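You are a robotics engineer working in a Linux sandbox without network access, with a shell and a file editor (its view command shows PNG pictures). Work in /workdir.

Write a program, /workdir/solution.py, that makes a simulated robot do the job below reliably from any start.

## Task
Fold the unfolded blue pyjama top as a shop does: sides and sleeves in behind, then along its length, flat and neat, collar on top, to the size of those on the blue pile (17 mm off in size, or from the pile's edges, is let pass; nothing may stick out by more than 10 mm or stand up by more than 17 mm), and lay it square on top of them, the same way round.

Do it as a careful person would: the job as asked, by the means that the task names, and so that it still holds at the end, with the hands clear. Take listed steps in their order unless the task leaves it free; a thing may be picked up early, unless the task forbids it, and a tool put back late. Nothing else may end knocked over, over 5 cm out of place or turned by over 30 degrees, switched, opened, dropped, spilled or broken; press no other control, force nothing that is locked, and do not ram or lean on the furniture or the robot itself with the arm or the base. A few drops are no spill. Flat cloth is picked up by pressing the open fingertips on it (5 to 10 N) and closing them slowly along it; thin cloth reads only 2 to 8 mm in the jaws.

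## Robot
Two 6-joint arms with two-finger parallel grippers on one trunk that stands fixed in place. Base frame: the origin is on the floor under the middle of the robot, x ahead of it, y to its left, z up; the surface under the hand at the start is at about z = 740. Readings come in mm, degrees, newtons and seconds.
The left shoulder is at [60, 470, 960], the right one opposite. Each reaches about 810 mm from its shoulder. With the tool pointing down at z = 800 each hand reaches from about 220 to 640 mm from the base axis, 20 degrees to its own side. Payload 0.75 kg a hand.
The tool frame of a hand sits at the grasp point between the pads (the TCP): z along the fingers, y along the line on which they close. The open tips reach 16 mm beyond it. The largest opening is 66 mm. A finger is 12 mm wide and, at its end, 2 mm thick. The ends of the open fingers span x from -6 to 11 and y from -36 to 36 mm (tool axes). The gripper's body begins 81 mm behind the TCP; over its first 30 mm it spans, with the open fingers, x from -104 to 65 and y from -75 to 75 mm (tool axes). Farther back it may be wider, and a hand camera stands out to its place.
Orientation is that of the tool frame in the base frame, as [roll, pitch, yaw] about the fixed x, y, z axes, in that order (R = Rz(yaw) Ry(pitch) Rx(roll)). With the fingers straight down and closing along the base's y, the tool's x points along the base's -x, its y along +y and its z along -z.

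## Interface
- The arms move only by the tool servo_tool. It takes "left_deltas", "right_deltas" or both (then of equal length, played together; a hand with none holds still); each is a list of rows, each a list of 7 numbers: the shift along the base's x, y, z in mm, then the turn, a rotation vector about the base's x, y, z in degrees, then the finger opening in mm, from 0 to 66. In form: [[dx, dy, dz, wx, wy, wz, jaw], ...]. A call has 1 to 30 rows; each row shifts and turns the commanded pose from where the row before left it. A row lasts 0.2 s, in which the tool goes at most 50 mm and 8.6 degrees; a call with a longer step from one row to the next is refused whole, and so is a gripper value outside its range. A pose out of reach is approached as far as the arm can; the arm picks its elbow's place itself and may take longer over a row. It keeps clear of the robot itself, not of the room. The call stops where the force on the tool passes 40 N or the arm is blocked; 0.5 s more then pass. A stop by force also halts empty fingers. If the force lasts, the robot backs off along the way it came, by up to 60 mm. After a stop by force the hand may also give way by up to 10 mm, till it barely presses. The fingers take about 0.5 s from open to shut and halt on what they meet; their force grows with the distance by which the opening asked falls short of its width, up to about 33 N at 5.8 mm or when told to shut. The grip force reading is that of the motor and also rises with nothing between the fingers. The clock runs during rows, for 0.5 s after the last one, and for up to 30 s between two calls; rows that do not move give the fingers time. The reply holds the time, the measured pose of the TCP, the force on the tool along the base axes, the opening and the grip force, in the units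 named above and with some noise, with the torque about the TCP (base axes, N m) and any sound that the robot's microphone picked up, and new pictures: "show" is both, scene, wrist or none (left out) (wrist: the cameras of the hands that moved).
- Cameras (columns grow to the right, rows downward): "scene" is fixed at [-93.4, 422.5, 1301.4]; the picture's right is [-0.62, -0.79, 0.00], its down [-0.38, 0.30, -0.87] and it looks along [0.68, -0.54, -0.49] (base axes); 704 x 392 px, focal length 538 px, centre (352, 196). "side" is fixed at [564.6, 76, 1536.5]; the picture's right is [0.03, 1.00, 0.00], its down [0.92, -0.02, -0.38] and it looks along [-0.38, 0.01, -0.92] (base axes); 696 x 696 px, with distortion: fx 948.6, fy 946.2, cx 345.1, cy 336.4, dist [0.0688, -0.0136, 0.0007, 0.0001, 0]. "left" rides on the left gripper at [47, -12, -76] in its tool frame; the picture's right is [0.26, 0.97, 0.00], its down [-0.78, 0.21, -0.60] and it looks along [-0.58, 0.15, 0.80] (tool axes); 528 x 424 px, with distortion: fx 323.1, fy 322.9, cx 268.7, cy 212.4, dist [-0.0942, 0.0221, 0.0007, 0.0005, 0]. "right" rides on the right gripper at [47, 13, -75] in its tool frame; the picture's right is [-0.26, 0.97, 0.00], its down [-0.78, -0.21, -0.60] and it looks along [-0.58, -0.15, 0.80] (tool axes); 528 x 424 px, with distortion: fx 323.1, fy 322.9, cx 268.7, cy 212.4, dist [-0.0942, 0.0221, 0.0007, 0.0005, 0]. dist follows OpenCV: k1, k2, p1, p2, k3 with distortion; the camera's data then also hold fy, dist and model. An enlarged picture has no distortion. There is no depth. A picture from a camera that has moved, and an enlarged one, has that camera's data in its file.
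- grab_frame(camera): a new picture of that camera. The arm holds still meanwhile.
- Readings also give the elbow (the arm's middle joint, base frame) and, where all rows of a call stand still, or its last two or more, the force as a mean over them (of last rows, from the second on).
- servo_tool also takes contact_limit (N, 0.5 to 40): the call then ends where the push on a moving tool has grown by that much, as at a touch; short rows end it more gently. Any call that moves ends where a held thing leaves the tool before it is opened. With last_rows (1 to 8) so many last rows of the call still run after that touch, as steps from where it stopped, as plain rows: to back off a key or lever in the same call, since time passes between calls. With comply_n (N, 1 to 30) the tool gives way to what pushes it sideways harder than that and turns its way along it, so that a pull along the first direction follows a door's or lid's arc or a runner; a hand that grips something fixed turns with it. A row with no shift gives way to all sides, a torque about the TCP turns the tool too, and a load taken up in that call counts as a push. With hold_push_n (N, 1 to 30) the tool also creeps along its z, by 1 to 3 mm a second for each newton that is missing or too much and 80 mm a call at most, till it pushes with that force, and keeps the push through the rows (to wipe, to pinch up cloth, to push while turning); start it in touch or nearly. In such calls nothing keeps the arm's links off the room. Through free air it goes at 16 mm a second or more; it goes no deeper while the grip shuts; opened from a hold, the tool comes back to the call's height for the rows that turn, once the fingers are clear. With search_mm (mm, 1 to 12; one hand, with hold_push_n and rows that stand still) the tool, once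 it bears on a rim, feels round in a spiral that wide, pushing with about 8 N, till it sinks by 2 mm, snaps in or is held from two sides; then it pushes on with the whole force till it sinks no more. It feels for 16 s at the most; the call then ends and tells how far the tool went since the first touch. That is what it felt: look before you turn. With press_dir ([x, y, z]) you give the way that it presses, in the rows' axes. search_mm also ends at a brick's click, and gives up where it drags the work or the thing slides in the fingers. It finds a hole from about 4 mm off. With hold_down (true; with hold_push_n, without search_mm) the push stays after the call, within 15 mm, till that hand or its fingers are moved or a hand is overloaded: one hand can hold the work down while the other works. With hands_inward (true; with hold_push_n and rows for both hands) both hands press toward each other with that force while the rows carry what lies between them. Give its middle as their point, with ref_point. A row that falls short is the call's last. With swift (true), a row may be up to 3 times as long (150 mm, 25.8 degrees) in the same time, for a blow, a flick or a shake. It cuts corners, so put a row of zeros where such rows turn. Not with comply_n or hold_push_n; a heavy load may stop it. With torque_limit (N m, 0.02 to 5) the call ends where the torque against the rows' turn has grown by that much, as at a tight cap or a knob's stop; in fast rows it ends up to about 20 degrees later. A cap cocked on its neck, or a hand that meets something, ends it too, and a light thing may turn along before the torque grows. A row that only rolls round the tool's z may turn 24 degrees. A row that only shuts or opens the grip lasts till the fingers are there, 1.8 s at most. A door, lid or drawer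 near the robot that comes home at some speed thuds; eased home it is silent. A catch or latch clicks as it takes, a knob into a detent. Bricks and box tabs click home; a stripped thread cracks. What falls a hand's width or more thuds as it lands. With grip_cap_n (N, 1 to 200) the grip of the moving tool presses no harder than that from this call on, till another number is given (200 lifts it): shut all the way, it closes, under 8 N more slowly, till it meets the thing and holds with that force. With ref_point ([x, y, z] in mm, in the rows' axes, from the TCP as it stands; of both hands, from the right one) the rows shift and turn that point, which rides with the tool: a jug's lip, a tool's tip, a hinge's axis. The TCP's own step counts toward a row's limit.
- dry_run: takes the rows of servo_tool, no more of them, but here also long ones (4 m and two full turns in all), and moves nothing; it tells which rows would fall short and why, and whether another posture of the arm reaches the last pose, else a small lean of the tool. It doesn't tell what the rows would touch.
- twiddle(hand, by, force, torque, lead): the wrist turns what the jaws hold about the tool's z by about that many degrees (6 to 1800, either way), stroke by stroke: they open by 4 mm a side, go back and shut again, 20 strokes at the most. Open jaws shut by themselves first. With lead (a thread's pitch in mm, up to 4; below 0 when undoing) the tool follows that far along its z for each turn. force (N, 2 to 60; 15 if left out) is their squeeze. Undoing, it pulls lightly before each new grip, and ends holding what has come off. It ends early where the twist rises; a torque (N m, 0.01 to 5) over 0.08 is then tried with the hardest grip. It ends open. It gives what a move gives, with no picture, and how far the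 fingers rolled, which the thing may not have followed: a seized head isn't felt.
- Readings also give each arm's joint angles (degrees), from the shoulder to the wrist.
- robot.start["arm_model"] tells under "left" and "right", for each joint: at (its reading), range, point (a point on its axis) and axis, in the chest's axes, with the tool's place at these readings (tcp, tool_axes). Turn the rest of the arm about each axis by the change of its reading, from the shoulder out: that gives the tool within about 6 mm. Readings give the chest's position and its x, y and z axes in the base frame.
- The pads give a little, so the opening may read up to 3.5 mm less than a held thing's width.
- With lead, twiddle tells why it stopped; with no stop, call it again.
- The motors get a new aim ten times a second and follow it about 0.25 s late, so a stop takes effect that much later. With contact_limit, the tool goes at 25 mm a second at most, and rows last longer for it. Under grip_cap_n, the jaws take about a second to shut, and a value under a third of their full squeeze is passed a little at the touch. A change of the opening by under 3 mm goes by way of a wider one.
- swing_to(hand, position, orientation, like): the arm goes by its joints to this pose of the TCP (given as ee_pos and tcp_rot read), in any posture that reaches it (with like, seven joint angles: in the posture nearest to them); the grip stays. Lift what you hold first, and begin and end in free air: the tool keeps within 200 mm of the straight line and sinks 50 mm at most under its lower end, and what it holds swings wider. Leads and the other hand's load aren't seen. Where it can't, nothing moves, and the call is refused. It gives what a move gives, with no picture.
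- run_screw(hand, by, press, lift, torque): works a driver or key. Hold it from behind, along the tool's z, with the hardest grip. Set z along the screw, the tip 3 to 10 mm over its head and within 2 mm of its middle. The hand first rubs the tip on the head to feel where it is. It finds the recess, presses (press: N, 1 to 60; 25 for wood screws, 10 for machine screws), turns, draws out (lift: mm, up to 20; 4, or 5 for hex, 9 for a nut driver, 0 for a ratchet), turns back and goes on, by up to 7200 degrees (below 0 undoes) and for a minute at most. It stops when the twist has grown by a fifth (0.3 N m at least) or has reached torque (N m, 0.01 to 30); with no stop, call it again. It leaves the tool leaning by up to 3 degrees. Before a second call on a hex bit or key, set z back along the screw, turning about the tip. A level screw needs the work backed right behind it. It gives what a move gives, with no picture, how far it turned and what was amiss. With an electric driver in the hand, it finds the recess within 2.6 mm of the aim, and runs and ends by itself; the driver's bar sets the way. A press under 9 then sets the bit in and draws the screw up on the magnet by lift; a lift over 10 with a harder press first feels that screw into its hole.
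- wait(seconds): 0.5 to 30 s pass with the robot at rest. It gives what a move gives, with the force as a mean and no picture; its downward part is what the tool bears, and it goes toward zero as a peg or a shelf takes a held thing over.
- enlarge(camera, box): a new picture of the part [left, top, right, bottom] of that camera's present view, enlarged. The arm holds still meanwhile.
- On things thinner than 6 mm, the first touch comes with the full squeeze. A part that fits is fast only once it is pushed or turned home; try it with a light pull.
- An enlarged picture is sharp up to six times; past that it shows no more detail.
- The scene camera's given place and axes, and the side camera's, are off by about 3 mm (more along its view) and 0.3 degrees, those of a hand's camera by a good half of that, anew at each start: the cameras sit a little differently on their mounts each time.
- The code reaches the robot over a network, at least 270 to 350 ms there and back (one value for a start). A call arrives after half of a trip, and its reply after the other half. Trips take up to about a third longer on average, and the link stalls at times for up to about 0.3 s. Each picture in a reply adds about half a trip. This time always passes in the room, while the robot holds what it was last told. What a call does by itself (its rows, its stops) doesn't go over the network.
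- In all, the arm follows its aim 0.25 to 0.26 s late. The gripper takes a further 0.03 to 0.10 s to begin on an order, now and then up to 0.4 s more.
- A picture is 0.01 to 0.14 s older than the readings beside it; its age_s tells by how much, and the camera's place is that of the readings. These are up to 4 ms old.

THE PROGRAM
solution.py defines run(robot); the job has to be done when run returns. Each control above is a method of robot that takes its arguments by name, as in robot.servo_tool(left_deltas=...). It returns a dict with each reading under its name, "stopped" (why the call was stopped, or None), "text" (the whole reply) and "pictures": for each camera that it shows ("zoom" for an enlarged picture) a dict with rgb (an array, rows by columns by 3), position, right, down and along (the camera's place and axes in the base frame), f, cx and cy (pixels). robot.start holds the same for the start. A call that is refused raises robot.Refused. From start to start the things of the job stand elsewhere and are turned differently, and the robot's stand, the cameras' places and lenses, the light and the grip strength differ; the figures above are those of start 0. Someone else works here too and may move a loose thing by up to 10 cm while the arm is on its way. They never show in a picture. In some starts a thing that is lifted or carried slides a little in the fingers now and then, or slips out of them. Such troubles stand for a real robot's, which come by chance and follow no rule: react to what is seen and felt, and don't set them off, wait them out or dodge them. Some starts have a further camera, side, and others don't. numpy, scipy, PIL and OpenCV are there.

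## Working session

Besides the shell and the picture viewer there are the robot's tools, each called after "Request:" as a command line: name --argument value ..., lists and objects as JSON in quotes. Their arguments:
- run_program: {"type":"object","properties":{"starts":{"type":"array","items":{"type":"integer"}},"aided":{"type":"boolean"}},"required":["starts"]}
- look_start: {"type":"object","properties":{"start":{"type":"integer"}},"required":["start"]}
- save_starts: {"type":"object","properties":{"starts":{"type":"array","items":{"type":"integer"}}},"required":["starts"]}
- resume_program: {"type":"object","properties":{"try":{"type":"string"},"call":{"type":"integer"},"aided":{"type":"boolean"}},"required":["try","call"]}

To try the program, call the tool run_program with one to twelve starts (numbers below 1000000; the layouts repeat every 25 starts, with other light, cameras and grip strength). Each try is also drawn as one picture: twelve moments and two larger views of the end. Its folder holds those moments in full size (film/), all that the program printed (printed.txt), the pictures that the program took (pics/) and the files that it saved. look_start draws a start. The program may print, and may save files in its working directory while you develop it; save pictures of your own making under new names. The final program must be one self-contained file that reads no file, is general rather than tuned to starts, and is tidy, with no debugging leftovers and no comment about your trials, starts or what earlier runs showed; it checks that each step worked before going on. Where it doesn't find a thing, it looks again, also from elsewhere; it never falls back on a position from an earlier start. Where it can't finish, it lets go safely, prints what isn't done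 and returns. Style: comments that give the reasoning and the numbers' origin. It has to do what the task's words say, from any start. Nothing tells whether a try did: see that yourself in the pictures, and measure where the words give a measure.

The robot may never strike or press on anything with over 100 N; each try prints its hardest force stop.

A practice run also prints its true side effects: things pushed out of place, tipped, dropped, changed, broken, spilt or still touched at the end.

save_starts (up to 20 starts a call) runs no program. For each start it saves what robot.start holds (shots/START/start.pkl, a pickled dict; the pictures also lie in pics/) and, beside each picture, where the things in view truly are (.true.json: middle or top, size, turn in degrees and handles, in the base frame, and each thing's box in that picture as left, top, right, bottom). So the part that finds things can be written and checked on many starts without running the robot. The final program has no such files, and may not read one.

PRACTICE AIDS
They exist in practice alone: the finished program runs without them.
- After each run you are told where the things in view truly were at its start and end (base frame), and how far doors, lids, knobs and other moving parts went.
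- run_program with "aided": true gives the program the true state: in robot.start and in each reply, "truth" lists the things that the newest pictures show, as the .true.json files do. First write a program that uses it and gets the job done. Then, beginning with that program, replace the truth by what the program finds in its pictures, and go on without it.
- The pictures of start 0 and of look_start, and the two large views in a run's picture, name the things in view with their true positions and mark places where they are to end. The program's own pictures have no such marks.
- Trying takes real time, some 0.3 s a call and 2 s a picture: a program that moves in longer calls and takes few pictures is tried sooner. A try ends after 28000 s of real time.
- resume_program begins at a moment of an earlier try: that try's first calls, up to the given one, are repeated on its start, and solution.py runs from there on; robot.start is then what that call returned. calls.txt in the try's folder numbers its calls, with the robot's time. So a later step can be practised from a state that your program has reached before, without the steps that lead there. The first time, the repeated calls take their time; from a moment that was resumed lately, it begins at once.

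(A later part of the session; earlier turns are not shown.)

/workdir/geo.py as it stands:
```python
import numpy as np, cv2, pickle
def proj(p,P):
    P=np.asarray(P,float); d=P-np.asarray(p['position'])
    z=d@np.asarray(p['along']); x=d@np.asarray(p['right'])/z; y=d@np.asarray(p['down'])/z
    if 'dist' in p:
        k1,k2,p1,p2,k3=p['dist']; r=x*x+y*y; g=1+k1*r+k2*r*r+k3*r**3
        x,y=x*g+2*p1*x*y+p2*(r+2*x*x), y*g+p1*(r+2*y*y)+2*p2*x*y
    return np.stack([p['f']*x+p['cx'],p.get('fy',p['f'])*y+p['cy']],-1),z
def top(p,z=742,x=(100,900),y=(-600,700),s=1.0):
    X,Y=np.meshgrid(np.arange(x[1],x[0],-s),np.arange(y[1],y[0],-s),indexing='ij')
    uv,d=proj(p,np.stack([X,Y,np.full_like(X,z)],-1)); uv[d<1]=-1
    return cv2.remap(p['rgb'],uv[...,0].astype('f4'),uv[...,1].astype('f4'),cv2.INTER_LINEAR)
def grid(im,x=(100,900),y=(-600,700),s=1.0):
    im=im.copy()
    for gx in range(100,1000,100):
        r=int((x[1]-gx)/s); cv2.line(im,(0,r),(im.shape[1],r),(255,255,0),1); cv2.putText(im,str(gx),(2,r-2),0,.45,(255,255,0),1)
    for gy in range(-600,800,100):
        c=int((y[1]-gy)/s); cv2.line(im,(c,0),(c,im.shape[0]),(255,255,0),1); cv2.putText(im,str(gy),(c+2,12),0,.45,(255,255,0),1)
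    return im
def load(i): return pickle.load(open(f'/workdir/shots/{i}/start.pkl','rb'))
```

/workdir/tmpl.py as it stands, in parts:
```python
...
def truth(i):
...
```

```bash
cd /workdir; cat > dev/p1_arm.py <<'E'
import numpy as np
import cv2
from scipy.spatial.transform import Rotation

UP = np.array([0.0, 0.0, 1.0])
TIP = 16.0            # the fingertips reach this far beyond the TCP
WIDE_OPEN = 66.0


class Trouble(Exception):
    """A step that could not be done; the text says which."""


def turn(rotvec_deg):
    return Rotation.from_rotvec(rotvec_deg, degrees=True).as_matrix()


def turn_of(matrix):
    return Rotation.from_matrix(matrix).as_rotvec(degrees=True)


def heading(angle_deg):
    """The level unit vector with this angle from the base's x."""
    return np.array([np.cos(np.radians(angle_deg)), np.sin(np.radians(angle_deg)), 0.0])


def angle_of(vector):
    return float(np.degrees(np.arctan2(vector[1], vector[0])))


def wrap(angle_deg):
    return (angle_deg + 180.0) % 360.0 - 180.0


def tool(yaw=0.0, lean=0.0, toward=0.0):
    """Tool axes: fingers down and closing along y, turned by yaw, then the tips leaned toward a heading."""
    return turn(lean * heading(toward - 90.0)) @ turn(yaw * UP) @ np.diag([-1.0, 1.0, -1.0])


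class Arm:
    """One arm: its kinematics, the errors of its readings, and the command it was last given.

    The motors' readings are off by a fixed angle in each joint, which the
    calibration finds. All planning is in true poses of the point between the
    fingertips; this class turns those into the rows of servo_tool.
    """

    JOINTS = [0, 1, 3, 4, 5, 6]     # the third entry of the readings is a dummy
    # Friction leaves each joint this many degrees behind its command (measured in free air).
    LAG = np.array([0.15, 1.0, 0.45, 0.1, 0.22, 0.05])

    def __init__(self, name, start):
        self.name = name
        self.side = 1.0 if name == "left" else -1.0
        model, chest = start["arm_model"][name], np.array(start["chest position"])
        self.at = np.array(model["at"])[self.JOINTS]
        axis = np.array(model["axis"])[self.JOINTS]
        self.axis = axis / np.linalg.norm(axis, axis=1)[:, None]
        self.point = np.array(model["point"])[self.JOINTS] + chest
        self.limits = np.array(model["range"])[self.JOINTS].T
        self.tcp0 = np.array(model["tcp"]) + chest
        self.axes0 = Rotation.from_matrix(np.array(model["tool_axes"]).T).as_matrix()
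        self.shoulder = self.point[1]
        self.offset = np.zeros(6)       # true joint angles less read ones
        self.drag = np.zeros(6)         # -1..1: the way each joint last moved
        self.bias = np.zeros(6)         # what the command needs beyond LAG
        self.jaw = WIDE_OPEN
        self.read(start)
        self.command = self.forward(self.joints)[:2]
        self.aim = self.pose()

    def forward(self, joints):
        """TCP, tool axes and Jacobian (mm and degrees per degree)."""
        rot, shift, axes, points = np.eye(3), np.zeros(3), [], []
        for axis, point, step in zip(self.axis, self.point, turn(self.axis * (joints - self.at)[:, None])):
            axes.append(rot @ axis)
            points.append(rot @ point + shift)
            shift = shift + rot @ (point - step @ point)
            rot = rot @ step
        tcp, axes = rot @ self.tcp0 + shift, np.array(axes)
        return tcp, rot @ self.axes0, np.vstack([np.radians(np.cross(axes, tcp - np.array(points))).T, axes.T])

    def inverse(self, tcp, axes, joints):
        """Joint angles for a pose, by damped Newton steps from a guess, and what is left of the error."""
        weight = np.array([1.0, 1.0, 1.0, 3.0, 3.0, 3.0])     # a degree counts as 3 mm, the hand being 200 mm long
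        for _ in range(30):
            place, rot, jacobian = self.forward(joints)
            error = np.r_[tcp - place, turn_of(axes @ rot.T)] * weight
            if np.abs(error).max() < 0.03:
                break
            jacobian = jacobian * weight[:, None]
            step = np.linalg.solve(jacobian.T @ jacobian + 0.01 * np.eye(6), jacobian.T @ error)
            joints = np.clip(joints + step / max(1.0, np.abs(step).max() / 15.0), *self.limits)
        return joints, float(np.linalg.norm(error))

    def read(self, reply):
        self.joints = np.array(reply[self.name + "_joint angles"])[self.JOINTS]
        self.gap = reply[self.name + "_finger_gap"]
        self.force = np.array(reply[self.name + "_force"])

    def pose(self):
        """The true point between the fingertips and the true tool axes."""
        tcp, axes, _ = self.forward(self.joints + self.offset)
        return tcp + TIP * axes[:, 2], axes

    def rows(self, path):
        """Rows for a path of (tip, axes, jaw), the command running ahead by each joint's lag."""
        rows, joints = [], self.joints
        for tip, axes, jaw in path:
            goal = self.inverse(tip - TIP * axes[:, 2], axes, joints + self.offset)[0] - self.offset
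            self.drag = np.clip(self.drag + (goal - joints) / 0.3, -1.0, 1.0)
            joints = goal
            place, rot, _ = self.forward(joints + self.LAG * self.drag + self.bias)
            shift, spin = place - self.command[0], turn_of(rot @ self.command[1].T)
            share = 1.0 / max(1.0, np.linalg.norm(shift) / 49.0, np.linalg.norm(spin) / 8.5)     # a row's limits
            self.command = (self.command[0] + share * shift, turn(share * spin) @ self.command[1])
            self.aim, self.jaw = (tip, axes), float(np.clip(jaw, 0.0, WIDE_OPEN))
            rows.append([*(share * shift).tolist(), *(share * spin).tolist(), self.jaw])
        return rows

    def learn_bias(self, gain):
        """After a move through free air: take in by how much the joints missed their command."""
        commanded = self.inverse(*self.command, self.joints)[0]
        self.bias += gain * (commanded - self.joints - self.LAG * self.drag - self.bias)

    def reset_command(self, depth=0.0):
        """After a call in which the robot changed the command itself: it lies this far beyond the tool."""
        place, rot, _ = self.forward(self.joints + self.bias)
        self.command = (place - depth * UP, rot)
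        self.aim = self.pose()
E
cat > dev/p2_vision.py <<'E'


# ---------------------------------------------------------------- seeing

class View:
    """A picture, the place of its camera, and the points where blue cloth borders on the table."""

    def __init__(self, picture, camera, arm=None):
        self.camera, self.arm = camera, arm
        self.rgb = picture["rgb"]
        self.lens = np.array([[picture["f"], 0, picture["cx"]], [0, picture.get("fy", picture["f"]), picture["cy"]],
                              [0, 0, 1.0]])
        self.dist = np.array(picture.get("dist", np.zeros(5)), float)
        self.given = (np.array(picture["position"], float),
                      np.array([picture["right"], picture["down"], picture["along"]], float).T)
        if arm is not None:     # keep a hand camera's place in the tool's frame
            self.joints = arm.joints
            tcp, axes, _ = arm.forward(self.joints)
            self.given = (axes.T @ (self.given[0] - tcp), axes.T @ self.given[1])

    def segment(self, cast):
        """Sort the pixels; cast is the ratio of blue to red that this camera gives to white."""
        smooth = cv2.GaussianBlur(self.rgb.astype(np.float32), (0, 0), 0.9)
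        red, blue = smooth[..., 0] * cast, smooth[..., 2]
        # The cloth has 1.73 times as much blue as red and the table as much of each; the
        # robot's black parts stay under 58 of 255.
        self.lit = smooth.max(axis=2) > 58
        self.cloth = cv2.morphologyEx(((blue > 1.32 * red) & self.lit).astype(np.uint8), cv2.MORPH_OPEN,
                                      np.ones((3, 3), np.uint8))
        self.bare = self.lit & (blue < 1.2 * red)
        contours = [c[:, 0] for c in cv2.findContours(self.cloth, cv2.RETR_LIST, cv2.CHAIN_APPROX_NONE)[0]
                    if len(c) > 60]
        pixels = np.vstack([c[::3] for c in contours] + [np.zeros((0, 2))]).astype(np.float32)
        along = np.vstack([(np.roll(c, -3, 0) - np.roll(c, 3, 0))[::3] for c in contours] + [np.zeros((0, 2))])
        outward = np.c_[-along[:, 1], along[:, 0]] / np.maximum(np.linalg.norm(along, axis=1), 1e-6)[:, None]
        self.edge = self.outward = np.zeros((0, 3))
        if len(pixels) == 0:
            return
        # Across a true edge the surplus of blue falls to nothing while red rises; where a
        # finger hides the cloth, red falls too. The edge is where half of the surplus is gone.
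        steps = np.arange(-4.0, 5.1, 1.0)
        probe = (pixels[:, None] + steps[:, None] * outward[:, None]).astype(np.float32)
        surplus, reds = (cv2.remap(layer, probe, None, cv2.INTER_LINEAR, borderValue=0) for layer in (blue - red, red))
        inside = surplus[:, :2].mean(axis=1)
        good = (inside > 15) & (surplus[:, -2:].mean(axis=1) < 0.35 * inside)
        good &= (reds[:, -2:].min(axis=1) > 1.1 * reds[:, :2].mean(axis=1)) & (reds[:, 0] > 0)
        good &= reds.min(axis=1) > 0.55 * reds[:, 0]
        shift = steps[0] - 0.5 + np.clip(surplus / np.maximum(0.85 * inside, 1)[:, None], 0, 1).sum(axis=1)
        if good.any():
            pixels = (pixels + shift[:, None] * outward)[good]
            self.edge = self.rays(pixels)
            self.outward = self.rays(pixels + outward[good]) - self.edge

    def rays(self, pixels):
        """Directions through pixels, in the camera's axes."""
        flat = cv2.undistortPoints(np.asarray(pixels, float).reshape(-1, 1, 2), self.lens, self.dist)[:, 0]
        return np.c_[flat, np.ones(len(flat))]

    def place(self, mount):
        """Put the camera where it truly is, given the error of its mount (a shift and a turn)."""
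        self.origin, self.axes = self.given[0] + mount[:3], turn(mount[3:]) @ self.given[1]
        self.frame = np.eye(3)
        if self.arm is not None:
            self.tcp, self.frame, self.jacobian = self.arm.forward(self.joints + self.arm.offset)
            self.origin, self.axes = self.tcp + self.frame @ self.origin, self.frame @ self.axes

    def on_plane(self, rays, height):
        """Where rays meet a level plane, and their directions in the base frame."""
        ways = rays @ self.axes.T
        return self.origin + ways * ((height - self.origin[2]) / np.minimum(ways[:, 2], -1e-3))[:, None], ways

    def sample(self, layer, points):
        """A layer of the picture at points of the room; 0 where they are out of view."""
        local = (points - self.origin) @ self.axes
        depth = np.maximum(local[..., 2], 1e-3)
        x, y = local[..., 0] / depth, local[..., 1] / depth
        r2 = np.minimum(x * x + y * y, 4.0)
        k1, k2, p1, p2, _ = self.dist
        grow = 1 + k1 * r2 + k2 * r2 * r2
        u = self.lens[0, 0] * (x * grow + 2 * p1 * x * y + p2 * (r2 + 2 * x * x)) + self.lens[0, 2]
        v = self.lens[1, 1] * (y * grow + 2 * p2 * x * y + p1 * (r2 + 2 * y * y)) + self.lens[1, 2]
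        grid = np.clip(np.stack([u, v], axis=-1), -9.0, 9999.0).astype(np.float32)
        grid[r2 >= 4.0] = -9.0
        return cv2.remap(layer, grid, None, cv2.INTER_LINEAR, borderValue=0)


def place_points(points, pose):
    """Points of a thing's own frame in the base frame; pose is x, y and the turn in degrees."""
    return np.asarray(points, float) @ turn(pose[2] * UP)[:2, :2].T + pose[:2]


def own_points(points, pose):
    return (np.asarray(points, float)[..., :2] - pose[:2]) @ turn(pose[2] * UP)[:2, :2]


def nearest_side(points, outward, polygon, use=None):
    """For each edge point the nearest side of an anticlockwise polygon that faces the same way.

    Gives the side, how far along it the point lies, its outward normal and the distance.
    """
    sides = np.roll(polygon, -1, axis=0) - polygon
    normals = np.c_[sides[:, 1], -sides[:, 0]] / np.linalg.norm(sides, axis=1)[:, None]
    offsets = points[:, None] - polygon
    share = np.clip((offsets * sides).sum(axis=2) / (sides * sides).sum(axis=1), 0.0, 1.0)
    distance = np.linalg.norm(offsets - share[..., None] * sides, axis=2)
    distance[outward @ normals.T < 0.7 * np.linalg.norm(outward, axis=1)[:, None]] = 1e4
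    if use is not None:
        distance[:, ~use] = 1e4
    side, each = distance.argmin(axis=1), np.arange(len(points))
    return side, share[each, side], normals[side], distance[each, side]


class Eyes:
    """Takes pictures and fits outlines to them, and with the outlines the errors of arms and cameras."""

    # How far off each thing may be: a joint's reading in degrees, a camera's mount in mm and degrees.
    JOINT_SPREAD = [1.0, 0.8, 1.0, 2.5, 2.0, 2.0]
    HAND_MOUNT_SPREAD = [1.5, 1.5, 1.5, 0.25, 0.25, 0.25]
    FIXED_MOUNT_SPREAD = [3.0, 3.0, 5.0, 0.3, 0.3, 0.3]

    def __init__(self, start, arms):
        self.arms = arms
        self.cameras = list(start["pictures"])
        self.slots, spread = {}, []
        for key, values in ([((name, "joints"), self.JOINT_SPREAD) for name in arms]
                            + [((c, "mount"), self.HAND_MOUNT_SPREAD if c in arms else self.FIXED_MOUNT_SPREAD)
                               for c in self.cameras] + [("table", [2.0])]):
            self.slots[key] = slice(len(spread), len(spread) + len(values))
            spread += values
        self.errors = np.zeros(len(spread))
        self.certainty = np.diag(np.array(spread) ** -2.0)
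        self.cast = {}
        for camera, picture in start["pictures"].items():      # the white table is the reddest thing in view
            pixels = cv2.GaussianBlur(picture["rgb"].astype(np.float32), (0, 0), 1.5).reshape(-1, 3)
            grey = pixels[np.abs(np.log((pixels[:, 2] + 1) / (pixels[:, 0] + 1))) < 0.3]
            white = grey[grey[:, 0] > np.percentile(grey[:, 0], 93)]
            self.cast[camera] = float(np.median(white[:, 2] / white[:, 0]))

    @property
    def table(self):
        return 740.0 + float(self.errors[self.slots["table"]][0])

    def views(self, reply):
        found = []
        for camera, picture in reply["pictures"].items():
            view = View(picture, camera, self.arms.get(camera))
            view.segment(self.cast[camera])
            found.append(view)
        self.place(found)
        return found

    def place(self, views):
        for name, arm in self.arms.items():
            arm.offset = self.errors[self.slots[name, "joints"]].copy()
        for view in views:
            view.place(self.errors[self.slots[view.camera, "mount"]])

    def plan(self, views, points):
        """For a grid of points: 1 where the views show cloth, -1 where bare table, 0 where neither."""
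        votes = sum(v.sample(v.cloth.astype(np.float32) - v.bare, points) for v in views)
        return np.clip(votes, -1.0, 1.0)

    def fit(self, views, outline, guess, spread, height, gates=(25, 12, 6, 4, 3), calibrate=False, use=None):
        """Fit the numbers of outline(numbers), a polygon at this height over the table, to the views' edges.

        Gauss-Newton; edge points farther off than the gate of a round are left out.
        With calibrate, the errors of arms and cameras are fitted along and kept.
        Gives the numbers, their standard errors and the edge points that were matched.
        """
        guess, count = np.array(guess, float), len(self.errors)
        numbers, known = guess.copy(), self.errors.copy()
        free = slice(0 if calibrate else count, None)
        for gate in gates:
            self.place(views)
            polygon = outline(numbers)
            moves = np.stack([(outline(numbers + 0.01 * e) - polygon) / 0.01 for e in np.eye(len(numbers))], axis=-1)
            normal = np.diag(np.r_[np.zeros(count), np.array(spread, float) ** -2.0])
            normal[:count, :count] = self.certainty
            pull = normal @ np.r_[known - self.errors, guess - numbers]
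            matched = [np.zeros((0, 4))]
            for view in views:
                points, ways = view.on_plane(view.edge, self.table + height)
                outward = view.on_plane(view.edge + view.outward, self.table + height)[0] - points
                side, share, n, distance = nearest_side(points[:, :2], outward[:, :2], polygon, use)
                near = distance < gate
                if near.sum() < 5:
                    continue
                points, ways, outward, side, share, n = (a[near] for a in (points, ways, outward, side, share, n))
                miss = ((points[:, :2] - polygon[side]) * n).sum(axis=1)
                # How the miss changes when the ray is shifted, then when the camera is shifted and turned.
                slope = np.c_[n, -(n * ways[:, :2]).sum(axis=1) / ways[:, 2]]
                rows = np.zeros((len(miss), len(pull)))
                twist = np.radians(np.cross(points - view.origin, slope))
                rows[:, self.slots[view.camera, "mount"]] = np.c_[slope @ view.frame, twist @ view.frame]
                if view.arm is not None:
                    twist = np.radians(np.cross(points - view.tcp, slope))
                    rows[:, self.slots[view.camera, "joints"]] = np.c_[slope, twist] @ view.jacobian
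                rows[:, self.slots["table"]] = -slope[:, 2:]
                moved = (moves[side] * (1 - share)[:, None, None]
                         + moves[(side + 1) % len(polygon)] * share[:, None, None])
                rows[:, count:] = -(moved * n[..., None]).sum(axis=1)
                # A point is good to about a pixel, and to the cloth's thickness where seen at a slant. Its
                # neighbours share its error, so a picture counts as no more than 40 independent points.
                error2 = 0.5 + (outward * outward).sum(axis=1) * 0.5 + 2.0 * slope[:, 2] ** 2
                weight = (1 - (distance[near] / gate) ** 2) ** 2 / error2 * min(0.4, 40.0 / len(miss))
                normal += rows.T @ (rows * weight[:, None])
                pull -= rows.T @ (miss * weight)
                matched.append(np.c_[points[:, :2], side, miss])
            covariance = np.linalg.inv(normal[free, free])
            step = covariance @ pull[free]
            numbers += step[-len(numbers):]
            if calibrate:
                self.errors += step[:count]
        if calibrate:
            self.certainty = np.linalg.inv(covariance[:count, :count])
        self.place(views)
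        return numbers, np.sqrt(np.diag(covariance))[-len(numbers):], np.vstack(matched)
E
cat > dev/p3_shapes.py <<'E'


# ---------------------------------------------------------------- the top's shape

# The left half of a short-sleeved top, in its own frame: the origin is the middle of the hem and
# the collar lies toward -x. Hem corner, armpit, the cuff's two ends (the outer one is blunt),
# shoulder, the collar's foot and tip, and the neckline. The fit scales it to the top that is seen.
HALF_TOP = np.array([(0, 166.5), (-262, 166.5), (-246, 203), (-339, 259), (-348, 251), (-410, 140),
                     (-440, 64), (-451, 53), (-440, 32), (-435, 0)], float)
FLAT_HEIGHT = 4.0       # of the flat top's edge over the table


def top_outline(numbers):
    """numbers: x, y, turn, and by how many percent the top is longer and wider than HALF_TOP."""
    whole = np.vstack([HALF_TOP, HALF_TOP[-2::-1] * [1, -1]])
    return place_points(whole * (1 + numbers[3:5] / 100.0), numbers)


def table_grid(height, cell, x=(100.0, 800.0), y=(-560.0, 720.0)):
    xs, ys = np.meshgrid(np.arange(*x, cell), np.arange(*y, cell), indexing="ij")
    return np.dstack([xs, ys, np.full_like(xs, height)])


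def search_top(eyes, views):
    """A rough pose of the flat top: its shape is slid and turned over the plan of the table."""
    cell, reach = 8.0, 44
    grid = table_grid(eyes.table + FLAT_HEIGHT, cell)
    plan = np.pad(eyes.plan(views, grid), reach)
    best = (-np.inf, None)
    for angle in range(-180, 180, 5):
        hem = 225.0 * heading(angle)[:2]
        corners = top_outline(np.r_[hem, angle, 0, 0])[:, ::-1] / cell + reach
        shape = cv2.fillPoly(np.zeros((2 * reach + 1,) * 2, np.float32), [np.round(corners).astype(np.int32)], 1.0)
        rim = cv2.dilate(shape, np.ones((9, 9), np.uint8)) - shape
        score = cv2.matchTemplate(plan, shape - rim, cv2.TM_CCORR)
        row, column = np.unravel_index(score.argmax(), score.shape)
        if score[row, column] > best[0]:
            best = (score[row, column], np.r_[grid[row, column, :2] + hem, angle])
    return best[1]
E
cat > t_cal.py <<'E'
import pickle,glob,time,sys
exec(''.join(open(f'dev/{f}.py').read() for f in ('p1_arm','p2_vision','p3_shapes')))
from tmpl import truth
np.set_printoptions(precision=1,suppress=True,linewidth=200)
def cal(s,replies):
    arms={h:Arm(h,s) for h in ('left','right')}; eyes=Eyes(s,arms); V=eyes.views(s)
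    for r in replies:
        for a in arms.values(): a.read(r)
        V+=eyes.views(r)
    t=time.time(); g=search_top(eyes,V); t1=time.time()
    n,sd,m=eyes.fit(V,top_outline,np.r_[g,0,0],[50,50,10,3,3],FLAT_HEIGHT,gates=(60,60,45,30,20,12,8,5,4,3,3),calibrate=True)
    return eyes,arms,V,g,n,sd,m,(t1-t,time.time()-t1)
if __name__=='__main__':
  for d in sorted(glob.glob('runs/005*')):
    st=int(d.split('start')[1])%25
    s=pickle.load(open(f'shots/{st}/start.pkl','rb')); sh,pl,hem,u,v=truth(st)
    L=[r for t,r,c in pickle.load(open(d+'/log.pkl','rb')) if r['pictures']]
    ref=None
    for sub in (L,L[:3],L[3:6],L[6:10]):
        eyes,arms,V,g,n,sd,m,t=cal(s,sub)
        P=[]
        for h,p in (('left',[300,200,760]),('left',[330,400,800]),('right',[350,-290,760]),('right',[350,0,760])):
            a=arms[h]; q=a.inverse(np.array(p,float),tool(),a.at)[0]; P.append(a.forward(q+a.offset)[0]-p)
        P=np.array(P)
        if ref is None: ref=P; print(st,'errs',P.ravel())
        print('  ',n-np.r_[hem,angle_of(u),0,0],len(m),'rms %.1f'%m[:,3].std(),'tab %.1f'%eyes.table,(P-ref).ravel(),np.array(t))
  for st in range(25):
    s=pickle.load(open(f'shots/{st}/start.pkl','rb')); sh,pl,hem,u,v=truth(st)
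    eyes,arms,V,g,n,sd,m,t=cal(s,[]); print(st,g-np.r_[hem,angle_of(u)],n-np.r_[hem,angle_of(u),0,0],len(m),'rms %.1f'%m[:,3].std(),np.round(np.log(list(eyes.cast.values()))*100))
E
python3 t_cal.py
```

```text
10 errs [-0.   0.4 -0.2  0.2  0.6  0.4 -2.3 -2.6  0.4  0.4 -2.4  0.7]
   [ 2.  -1.1 -0.2  1.1  0.6] 4748 rms 0.9 tab 740.3 [0. 0. 0. 0. 0. 0. 0. 0. 0. 0. 0. 0.] [0.  0.2]
   [ 2.4  2.6 -0.   0.9  0.4] 1597 rms 0.8 tab 739.3 [ 0.4  3.1  0.6 -1.8  2.5  0.1  1.8  2.6 -1.4 -0.9  2.4 -2.2] [0.  0.1]
   [4.5 5.5 0.1 0.7 0.7] 1574 rms 0.8 tab 738.4 [ 0.8  4.8 -0.7 -2.2  3.7 -0.8  2.8  2.9 -1.6 -0.2  2.9 -2.6] [0.  0.1]
   [-1.1  0.2  0.1  0.8  0.9] 1828 rms 0.8 tab 738.5 [-2.8  0.2  1.3 -2.6 -0.9  0.8 -0.7  1.  -0.9 -1.9  0.6 -1.4] [0.  0.1]
23 errs [ 2.4  2.3 -1.2  1.6  4.9 -0.6  2.6 -1.  -0.6  2.9 -1.8 -0.8]
   [6.8 3.9 0.  1.9 1.6] 4966 rms 1.0 tab 738.6 [0. 0. 0. 0. 0. 0. 0. 0. 0. 0. 0. 0.] [0.  0.2]
   [9.  1.4 0.  1.9 2. ] 2002 rms 0.8 tab 737.9 [ 1.5 -2.6  1.2  2.8 -1.2  1.2  3.6  0.8  1.4  2.7  0.5  2.3] [0.  0.1]
   [7.  0.3 0.2 1.4 1.9] 1767 rms 0.9 tab 739.0 [ 4.7 -2.6  3.8  5.1 -0.1  3.5 -2.  -1.6  2.7  0.  -1.1  4.3] [0.  0.1]
   [ 7.3  2.9 -0.1  1.9  1.5] 2145 rms 0.9 tab 739.6 [ 2.1 -1.2  2.7  2.3  0.1  2.4 -0.5  0.3  2.  -0.5  0.9  3.2] [0.  0.1]
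4 errs [ -4.7   4.1  -1.4  -5.9   0.   -0.6  -7.7  -7.9  -0.6  -1.1 -10.4  -1.1]
   [-3.2 -3.6 -0.3  1.2  0.4] 5004 rms 0.9 tab 736.0 [0. 0. 0. 0. 0. 0. 0. 0. 0. 0. 0. 0.] [0.  0.2]
   [-1.4 -1.2 -0.3  0.7  0.2] 1785 rms 0.8 tab 736.7 [ 1.2  3.  -0.2 -0.9  2.4 -0.3  1.7  2.5  0.3 -0.7  2.9  0.5] [0.  0.1]
   [-5.  -3.  -0.1  0.8 -0. ] 1550 rms 0.8 tab 737.3 [ 0.7 -1.6  0.1  1.7 -1.   0.5 -1.5 -0.4  2.2 -0.8  0.   3.5] [0.  0.1]
   [-0.2 -0.3 -0.   0.7 -0.1] 1995 rms 0.8 tab 739.0 [ 3.7  0.   0.5  3.1  1.4  0.7  2.6  3.7  1.  -1.2  3.9  1.7] [0.  0.1]
7 errs [ 3.3 -6.9 -2.4  7.4 -2.9 -1.5  5.1  0.2 -2.1  5.8  0.6 -3.3]
   [ 8.5 -3.3 -0.1  1.1  1.9] 4623 rms 0.8 tab 737.5 [0. 0. 0. 0. 0. 0. 0. 0. 0. 0. 0. 0.] [0.1 0.3]
   [ 8.5 -1.6 -0.1  1.4  1.7] 1671 rms 0.7 tab 738.7 [-1.   1.4  2.4 -2.2  0.7  1.5 -0.6 -0.3 -1.4 -0.8 -0.9 -2.3] [0.  0.1]
   [ 1.9 -2.2 -0.   0.7  1. ] 1786 rms 0.7 tab 740.8 [-4.3 -0.4  2.7 -3.7 -1.8  1.7 -2.5  3.4 -0.7 -5.9  3.3 -1.1] [0.  0.1]
   [ 6.4 -1.7 -0.   0.9  1.3] 1834 rms 0.8 tab 740.2 [-1.1  0.5  4.7 -1.9  0.   3.2  0.5  0.7  0.3 -0.4  0.5  0.6] [0.  0.1]
0 [-5.9 -6.9 -1.2] [-2.8  3.6  0.1  0.2  0.8] 801 rms 0.8 [-0. -1.  5.  0.]
1 [  3.1 -11.9  -1.9] [2.9 0.1 0.1 0.4 0.4] 939 rms 0.9 [ 7. 10. -4.  1.]
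2 [ 1.1 -5.4 -2. ] [5.4 3.4 0.2 0.6 0.4] 988 rms 1.0 [ 0. -1. -7.  2.]
3 [10.1 -4.6 -1.2] [ 3.   2.   0.  -0.   0.5] 908 rms 0.8 [ 9.  3.  3. 12.]
4 [5.8 4.2 1.5] [-0.5  0.4 -0.4  0.1 -0. ] 793 rms 0.8 [-0.  8.  7.  3.]
5 [-1.9 -3.9 -1.3] [-0.7 -0.  -0.2 -0.2 -0.4] 915 rms 0.9 [12.  9. 17. 21.]
6 [-1.9  0.1 -0.8] [-3.5 -0.5 -0.  -0.   0.2] 980 rms 0.9 [-1.  4. -5.  1.]
7 [ 3.1  0.6 -1.7] [ 0.3  0.  -0.2  0.2  0.6] 782 rms 0.9 [  3. -14.  -7.   1.]
8 [ 0.6 -6.9 -0.8] [ 1.4 -0.1 -0.   0.1  0.3] 1016 rms 0.8 [11.  7.  7.  7.]
9 [8.1 8.6 3.2] [ 7.1  3.2 -0.1  1.2  1. ] 697 rms 0.9 [12. 15. 11.  4.]
10 [ 6.5 -6.5  0.1] [ 2.6  0.1 -0.   0.1  0.1] 797 rms 0.7 [10.  9.  9. 10.]
11 [4.1 5.6 1.5] [2.4 2.1 0.3 0.3 0.1] 945 rms 0.8 [-4. -1. -1. -2.]
12 [ 4.1 -9.4  0.2] [-0.2 -1.5 -0.   0.3  0.5] 874 rms 0.8 [15. 10.  8. 11.]
13 [ 6.1  2.6 -0.5] [2.3 5.4 0.  0.4 0.6] 906 rms 0.8 [10.  8.  0. 13.]
14 [ 3.1 -3.6 -1.6] [ 6.  -2.5 -0.1  0.9  0.7] 924 rms 0.9 [-1.  3. -8.  2.]
15 [-0.4  1.6  1.3] [-1.6  0.4 -0.1 -0.   0. ] 938 rms 0.9 [ 0.  3.  2. -3.]
16 [ 5.1 -0.9  0.5] [ 0.9  0.1 -0.2  0.3  0.5] 807 rms 0.9 [ 7. -4. -3. 13.]
17 [ 6.1 -1.4  1.2] [4.8 4.  0.1 0.6 0.6] 944 rms 0.8 [12. 21. 19. 16.]
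18 [-2.   2.5 -0.8] [ 2.4  1.4 -0.1  0.2  0.3] 878 rms 0.9 [ 9.  8.  8. 13.]
19 [ 3.6 10.6  1.3] [-1.4  2.2  0.   0.1  0.2] 884 rms 0.9 [-6.  7.  9.  1.]
20 [-1.4 -3.9 -1. ] [ 0.9  1.1  0.1 -0.1  0.5] 864 rms 0.9 [ 7. 12.  7.  8.]
21 [ 4.1 -3.4 -0.5] [-0.1  2.6 -0.1  0.3  0.3] 891 rms 0.9 [ 9. -6. 13.  8.]
22 [8.1 8.1 1.9] [-2.4  0.2  0.2 -0.3 -0. ] 780 rms 0.8 [5. 8. 5. 5.]
23 [6.6 5.6 3.5] [ 5.6  0.3 -0.1  0.7  0.9] 955 rms 0.8 [3. 8. 4. 3.]
24 [ 4.8 -0.8 -1.3] [6.4 1.6 0.1 0.7 0.7] 853 rms 0.9 [7. 2. 4. 4.]
```

```bash
cd /workdir; cat > t_model.py <<'E'
from t_cal import *
np.set_printoptions(precision=2,suppress=True,linewidth=200)
D=[]
for d in sorted(glob.glob('runs/005*')):
    st=int(d.split('start')[1])%25
    s=pickle.load(open(f'shots/{st}/start.pkl','rb')); sh,pl,hem,u,v=truth(st)
    log=[r for t,r,c in pickle.load(open(d+'/log.pkl','rb'))]; L=[r for r in log if r['pictures']]
    arms={h:Arm(h,s) for h in ('left','right')}; eyes=Eyes(s,arms); V=[]
    for r in log:
        q0={h:a.joints for h,a in arms.items()}
        for a in arms.values(): a.read(r)
        for w in eyes.views(r): w.sg=np.clip(w.joints-q0[w.camera],-1,1); V.append(w)
    n0=np.r_[hem,angle_of(u),0,0]
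    n,sd,m=eyes.fit(V,top_outline,n0,[.1,.1,.01,.01,.01],FLAT_HEIGHT,gates=(60,60,45,30,20,12,8,5,4,3,3),calibrate=True)
    poly=top_outline(n0)
    for h in arms:
        rows=[]
        for w in V:
            if w.camera!=h: continue
            P,ways=w.on_plane(w.edge,744); out=w.on_plane(w.edge+w.outward,744)[0]-P
            side,share,nn,dist=nearest_side(P[:,:2],out[:,:2],poly); k=dist<6
            if k.sum()<30: continue
            P,ways,out,side,nn,e=P[k],ways[k],out[k],side[k],nn[k],w.edge[k]
            miss=((P[:,:2]-poly[side])*nn).sum(1); slope=np.c_[nn,-(nn*ways[:,:2]).sum(1)/ways[:,2]]
            Jq=np.c_[slope,np.radians(np.cross(P-w.tcp,slope))]@w.jacobian
            Jm=np.c_[slope@w.frame,np.radians(np.cross(P-w.origin,slope))@w.frame]
            f=((w.on_plane(e*[1.01,1.01,1],744)[0]-P)[:,:2]*nn).sum(1)
            tau=-w.jacobian[2]/10
            # undo the fitted part so totals come out
            y=-miss+Jq@arms[h].offset+Jm@eyes.errors[eyes.slots[h,'mount']]
            rows.append(dict(y=y,joint=Jq,mount=Jm,back=Jq*w.sg,flex=(Jq*tau)[:,[1,2,4]],focal=f[:,None],px=(out[:,:2]*nn).sum(1)[:,None],h=-slope[:,2:],hnear=np.minimum(-slope[:,2:],0),side=np.eye(19)[np.minimum(side,18)]))
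        D.append(rows)
pri=dict(joint=[1,1,1,3,3,3],mount=[2,2,2,.3,.3,.3],back=[.5]*6,flex=[2]*3,focal=[1],px=[1],h=[3],hnear=[3],side=[1]*19)
def go(own,shared):
    no=sum(len(pri[k]) for k in own); sp=sum([pri[k] for k in own],[])*len(D)+sum([pri[k] for k in shared],[]); A=[];Y=[]
    for i,rows in enumerate(D):
        for r in rows:
            a=np.zeros((len(r['y']),len(sp))); a[:,i*no:(i+1)*no]=np.hstack([r[k] for k in own])
            if shared: a[:,no*len(D):]=np.hstack([r[k] for k in shared])
            A.append(a);Y.append(r['y'])
    A=np.vstack(A);Y=np.concatenate(Y); x=np.linalg.solve(A.T@A*.1+np.diag(np.array(sp,float)**-2),A.T@Y*.1)
    print(own,shared,'rms %.3f'%(A@x-Y).std(),x[no*len(D):]); return x[:no*len(D)].reshape(len(D),-1)
go(['joint','mount'],[])
for k in ('back','flex','focal','px','h','hnear','side'): go(['joint','mount'],[k])
print(go(['joint','mount'],['side','px','h','hnear','flex','back']))
for k in ('back','flex','focal'): print(go(['joint','mount',k],['side','px','h','hnear'])[:,12:].T)
E
python3 t_model.py
```

```text
['joint', 'mount'] [] rms 1.148 []
['joint', 'mount'] ['back'] rms 1.105 [-0.03 -0.03 -0.02 -0.04 -0.   -0.02]
['joint', 'mount'] ['flex'] rms 1.111 [-0.07  1.04 -0.62]
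['joint', 'mount'] ['focal'] rms 1.133 [0.77]
['joint', 'mount'] ['px'] rms 1.136 [-0.48]
['joint', 'mount'] ['h'] rms 1.135 [2.86]
['joint', 'mount'] ['hnear'] rms 1.136 [2.03]
['joint', 'mount'] ['side'] rms 0.893 [-1.64  0.91 -1.63 -1.38 -2.85 -2.42 -2.77  0.05 -1.03 -1.14  0.17  0.   -1.1  -2.53 -0.6  -0.61  1.25  0.59 -2.94]
['joint', 'mount'] ['side', 'px', 'h', 'hnear', 'flex', 'back'] rms 0.843 [ 0.67  1.45 -0.05 -0.2  -1.85 -1.2  -1.85  1.29  0.12 -0.11  0.82  0.   -0.03 -1.45  0.34  0.19  1.74  1.76 -1.62 -1.11 -6.52  2.06 -0.29  0.18  0.68 -0.02 -0.01 -0.01 -0.02  0.02 -0.04]
[[ 0.18  0.78 -0.57 -1.08  0.86  1.52  1.43 -1.43 -0.15 -0.42 -0.06 -0.  ]
 [-0.19  0.27  0.34  0.66 -0.34  0.5   0.94  1.32  0.6   0.13 -0.26 -0.01]
 [ 1.91  1.54 -0.91 -6.09  0.38 -3.76  0.76 -1.36 -6.68 -0.29  0.14  0.06]
 [-1.32  0.98 -0.55  3.46  0.44  0.    0.63  1.84 -3.07  0.19 -0.52 -0.03]
 [-0.92  1.05 -0.83  1.43  2.31  1.32  0.02  2.75 -0.98  0.25  0.16 -0.06]
 [-0.79  0.4   0.2   1.49  1.09 -4.34 -0.53  1.57 -4.78  0.11  0.75 -0.07]
 [ 0.99  0.5   0.04 -1.37 -1.48  0.22  2.88  0.   -0.77  0.06 -0.66 -0.01]
 [ 1.42  0.52 -0.23 -3.18 -0.9   1.03  1.01  1.69  7.73  0.54 -0.72 -0.02]]
['joint', 'mount', 'back'] ['side', 'px', 'h', 'hnear'] rms 0.768 [ 0.78  1.5   0.08 -0.11 -1.91 -1.28 -1.44  1.04  0.02 -0.09  0.77  0.   -0.19 -1.6   0.14  0.12  2.01  1.57 -1.46 -1.06 -4.48  2.3 ]
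[[-0.   -0.01 -0.02 -0.05 -0.05 -0.08  0.03 -0.02]
 [ 0.   -0.01 -0.07  0.01 -0.01 -0.05  0.01 -0.12]
 [-0.01 -0.    0.   -0.05 -0.   -0.01 -0.02 -0.06]
 [ 0.01  0.02 -0.01 -0.07 -0.14 -0.01  0.06  0.11]
 [-0.01 -0.01  0.04 -0.02  0.01  0.05 -0.01 -0.05]
 [ 0.02 -0.01 -0.18  0.02 -0.13 -0.13  0.07  0.01]]
['joint', 'mount', 'flex'] ['side', 'px', 'h', 'hnear'] rms 0.824 [ 0.13  1.69 -0.31 -0.61 -2.23 -1.51 -2.02  1.16 -0.06 -0.37  0.73  0.   -0.11 -1.57  0.25  0.26  1.69  1.78 -1.62 -1.05 -5.54  1.59]
[[-0.35 -0.16 -0.91 -0.24  0.37 -0.36 -0.04 -0.74]
 [ 0.05 -0.88  2.45  0.45 -0.66  0.58 -0.17  1.22]
 [ 0.57  1.67 -0.47  0.9   0.49 -0.71  2.22 -0.39]]
['joint', 'mount', 'focal'] ['side', 'px', 'h', 'hnear'] rms 0.863 [ 0.22  1.97 -0.28 -0.49 -2.09 -1.49 -2.01  1.1  -0.12 -0.32  0.73  0.   -0.23 -1.71  0.13  0.38  2.29  1.74 -1.41 -1.31 -3.52  1.66]
[[ 0.25 -0.02  0.22  0.56  0.04  0.59  0.39  0.15]]
```

```bash
cd /workdir; python3 - <<'E'
s=open('dev/p2_vision.py').read()
a=s.index("        inside = surplus[:, :2]"); b=s.index("        if good.any():")
s=s[:a]+'''        inside, outside = surplus[:, :2].mean(axis=1), surplus[:, -2:].mean(axis=1)
        good = (inside > 15) & (outside < 0.35 * inside)
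        good &= (reds[:, -2:].min(axis=1) > 1.1 * reds[:, :2].mean(axis=1)) & (reds[:, 0] > 0)
        good &= reds.min(axis=1) > 0.55 * reds[:, 0]
        level = (surplus - outside[:, None]) / np.maximum(inside - outside, 1.0)[:, None]
        shift = steps[0] - 0.5 + np.clip(2.0 * level - 0.5, 0.0, 1.0).sum(axis=1)
'''+s[b:]
open('dev/p2_vision.py','w').write(s)
E
python3 t_model.py | grep -v '^ *\[[ \[-]*[0-9]'
cat > t_shape.py <<'E'
from t_cal import *
import matplotlib
E
cat > t_shape.py <<'E'
from t_cal import *
img=np.zeros((1040,1200,3),np.uint8); A=[]
for st in range(25):
    s=pickle.load(open(f'shots/{st}/start.pkl','rb')); sh,pl,hem,u,v=truth(st)
    arms={h:Arm(h,s) for h in ('left','right')}; eyes=Eyes(s,arms); V=eyes.views(s); n0=np.r_[hem,angle_of(u),0,0]
    n,sd,m=eyes.fit(V,top_outline,n0,[.3,.3,.1,.01,.01],FLAT_HEIGHT,gates=(60,60,45,30,20,12,8,5,4,3,3),calibrate=True)
    n,sd,m=eyes.fit([w for w in V if w.camera=='side'],top_outline,n,[.01,.01,.01,.01,.01],FLAT_HEIGHT,gates=(8,))
    A.append(np.c_[own_points(m,n),m[:,2:]])
A=np.vstack(A)
for k in range(19):
    a=A[A[:,2]==k]
    if len(a)<20: continue
    P=top_outline(np.zeros(5)); d=P[(k+1)%19]-P[k]; t=(a[:,:2]-P[k])@d/(d@d)
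    print(k,P[k],len(a),np.array([np.median(a[(t>q)&(t<q+.2),3]) for q in np.arange(0,1,.2)]))
E
python3 t_shape.py 2>/dev/null
```

```text
['joint', 'mount'] [] rms 1.170 []
['joint', 'mount'] ['back'] rms 1.136 [-0.03 -0.02 -0.01 -0.04  0.01 -0.02]
['joint', 'mount'] ['flex'] rms 1.148 [ 0.05  0.71 -0.42]
['joint', 'mount'] ['focal'] rms 1.158 [0.72]
['joint', 'mount'] ['px'] rms 1.168 [0.17]
['joint', 'mount'] ['h'] rms 1.164 [1.67]
['joint', 'mount'] ['hnear'] rms 1.170 [0.22]
['joint', 'mount'] ['side'] rms 0.902 [-0.95  1.77 -0.96 -1.16 -2.74 -2.01 -2.51  0.58 -0.45 -0.73  0.44  0.   -0.41 -1.79  0.01 -0.06  1.65  1.14 -2.53]
['joint', 'mount'] ['side', 'px', 'h', 'hnear', 'flex', 'back'] rms 0.857 [ 0.75  1.8   0.04 -0.32 -2.01 -1.15 -1.82  1.49  0.39  0.03  0.91  0.    0.28 -1.08  0.58  0.24  1.67  1.86 -1.79 -0.58 -7.19  1.83 -0.2   0.18  0.72 -0.02 -0.01  0.   -0.01  0.03 -0.04]
['joint', 'mount', 'back'] ['side', 'px', 'h', 'hnear'] rms 0.783 [ 0.89  1.84  0.2  -0.16 -1.99 -1.11 -1.34  1.34  0.39  0.14  0.9   0.    0.18 -1.23  0.36  0.09  1.93  1.63 -1.66 -0.53 -4.97  2.27]
['joint', 'mount', 'flex'] ['side', 'px', 'h', 'hnear'] rms 0.832 [ 0.33  2.   -0.1  -0.56 -2.27 -1.43 -1.98  1.28  0.14 -0.31  0.81  0.    0.04 -1.4   0.33  0.31  1.8   1.78 -1.48 -0.45 -6.23  1.72]
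['joint', 'mount', 'focal'] ['side', 'px', 'h', 'hnear'] rms 0.882 [ 0.29  2.37 -0.18 -0.63 -2.29 -1.42 -1.97  1.32  0.19 -0.13  0.86  0.    0.12 -1.33  0.39  0.39  2.26  1.79 -1.68 -0.8  -3.86  1.52]
0 [  0.  166.5] 1212 [-0.5 -0.6 -0.5 -0.5 -0.5]
1 [-262.   166.5] 259 [-1.6 -1.3 -1.2 -1.  -0.9]
2 [-246.  203.] 732 [-0.1  0.1  0.5  1.   1.2]
3 [-339.  259.] 80 [-1.  -0.6 -0.1 -0.3 -0.3]
4 [-348.  251.] 976 [0.3 1.2 1.9 1.9 1. ]
5 [-410.  140.] 661 [-0.6 -0.4 -0.3 -0.4 -0.2]
6 [-440.   64.] 100 [0.6 0.6 0.6 0.6 0.3]
7 [-451.   53.] 172 [-0.6 -1.8 -2.5 -2.2 -1.4]
8 [-440.   32.] 268 [-1.3 -1.7 -1.6 -1.2 -0.5]
9 [-435.    0.] 274 [-0.6 -1.2 -1.6 -1.7 -1.3]
10 [-440.  -32.] 199 [-1.4 -2.3 -2.6 -1.8 -0.7]
11 [-451.  -53.] 116 [0.2 0.6 0.5 0.7 0.7]
12 [-440.  -64.] 607 [-0.1 -0.3 -0.4 -0.4 -0.5]
13 [-410. -140.] 746 [1.  1.9 1.9 1.3 0.5]
14 [-348. -251.] 46 [-0.2  0.2 -0.  -0.1 -0.4]
15 [-339. -259.] 510 [1.5 1.3 0.8 0.3 0.2]
16 [-246. -203.] 216 [-0.6 -0.8 -1.1 -1.3 -1.5]
17 [-262.  -166.5] 921 [-0.8 -0.7 -0.7 -0.7 -0.7]
18 [   0.  -166.5] 1862 [ 0.1  0.2  0.2  0.1 -0. ]
```

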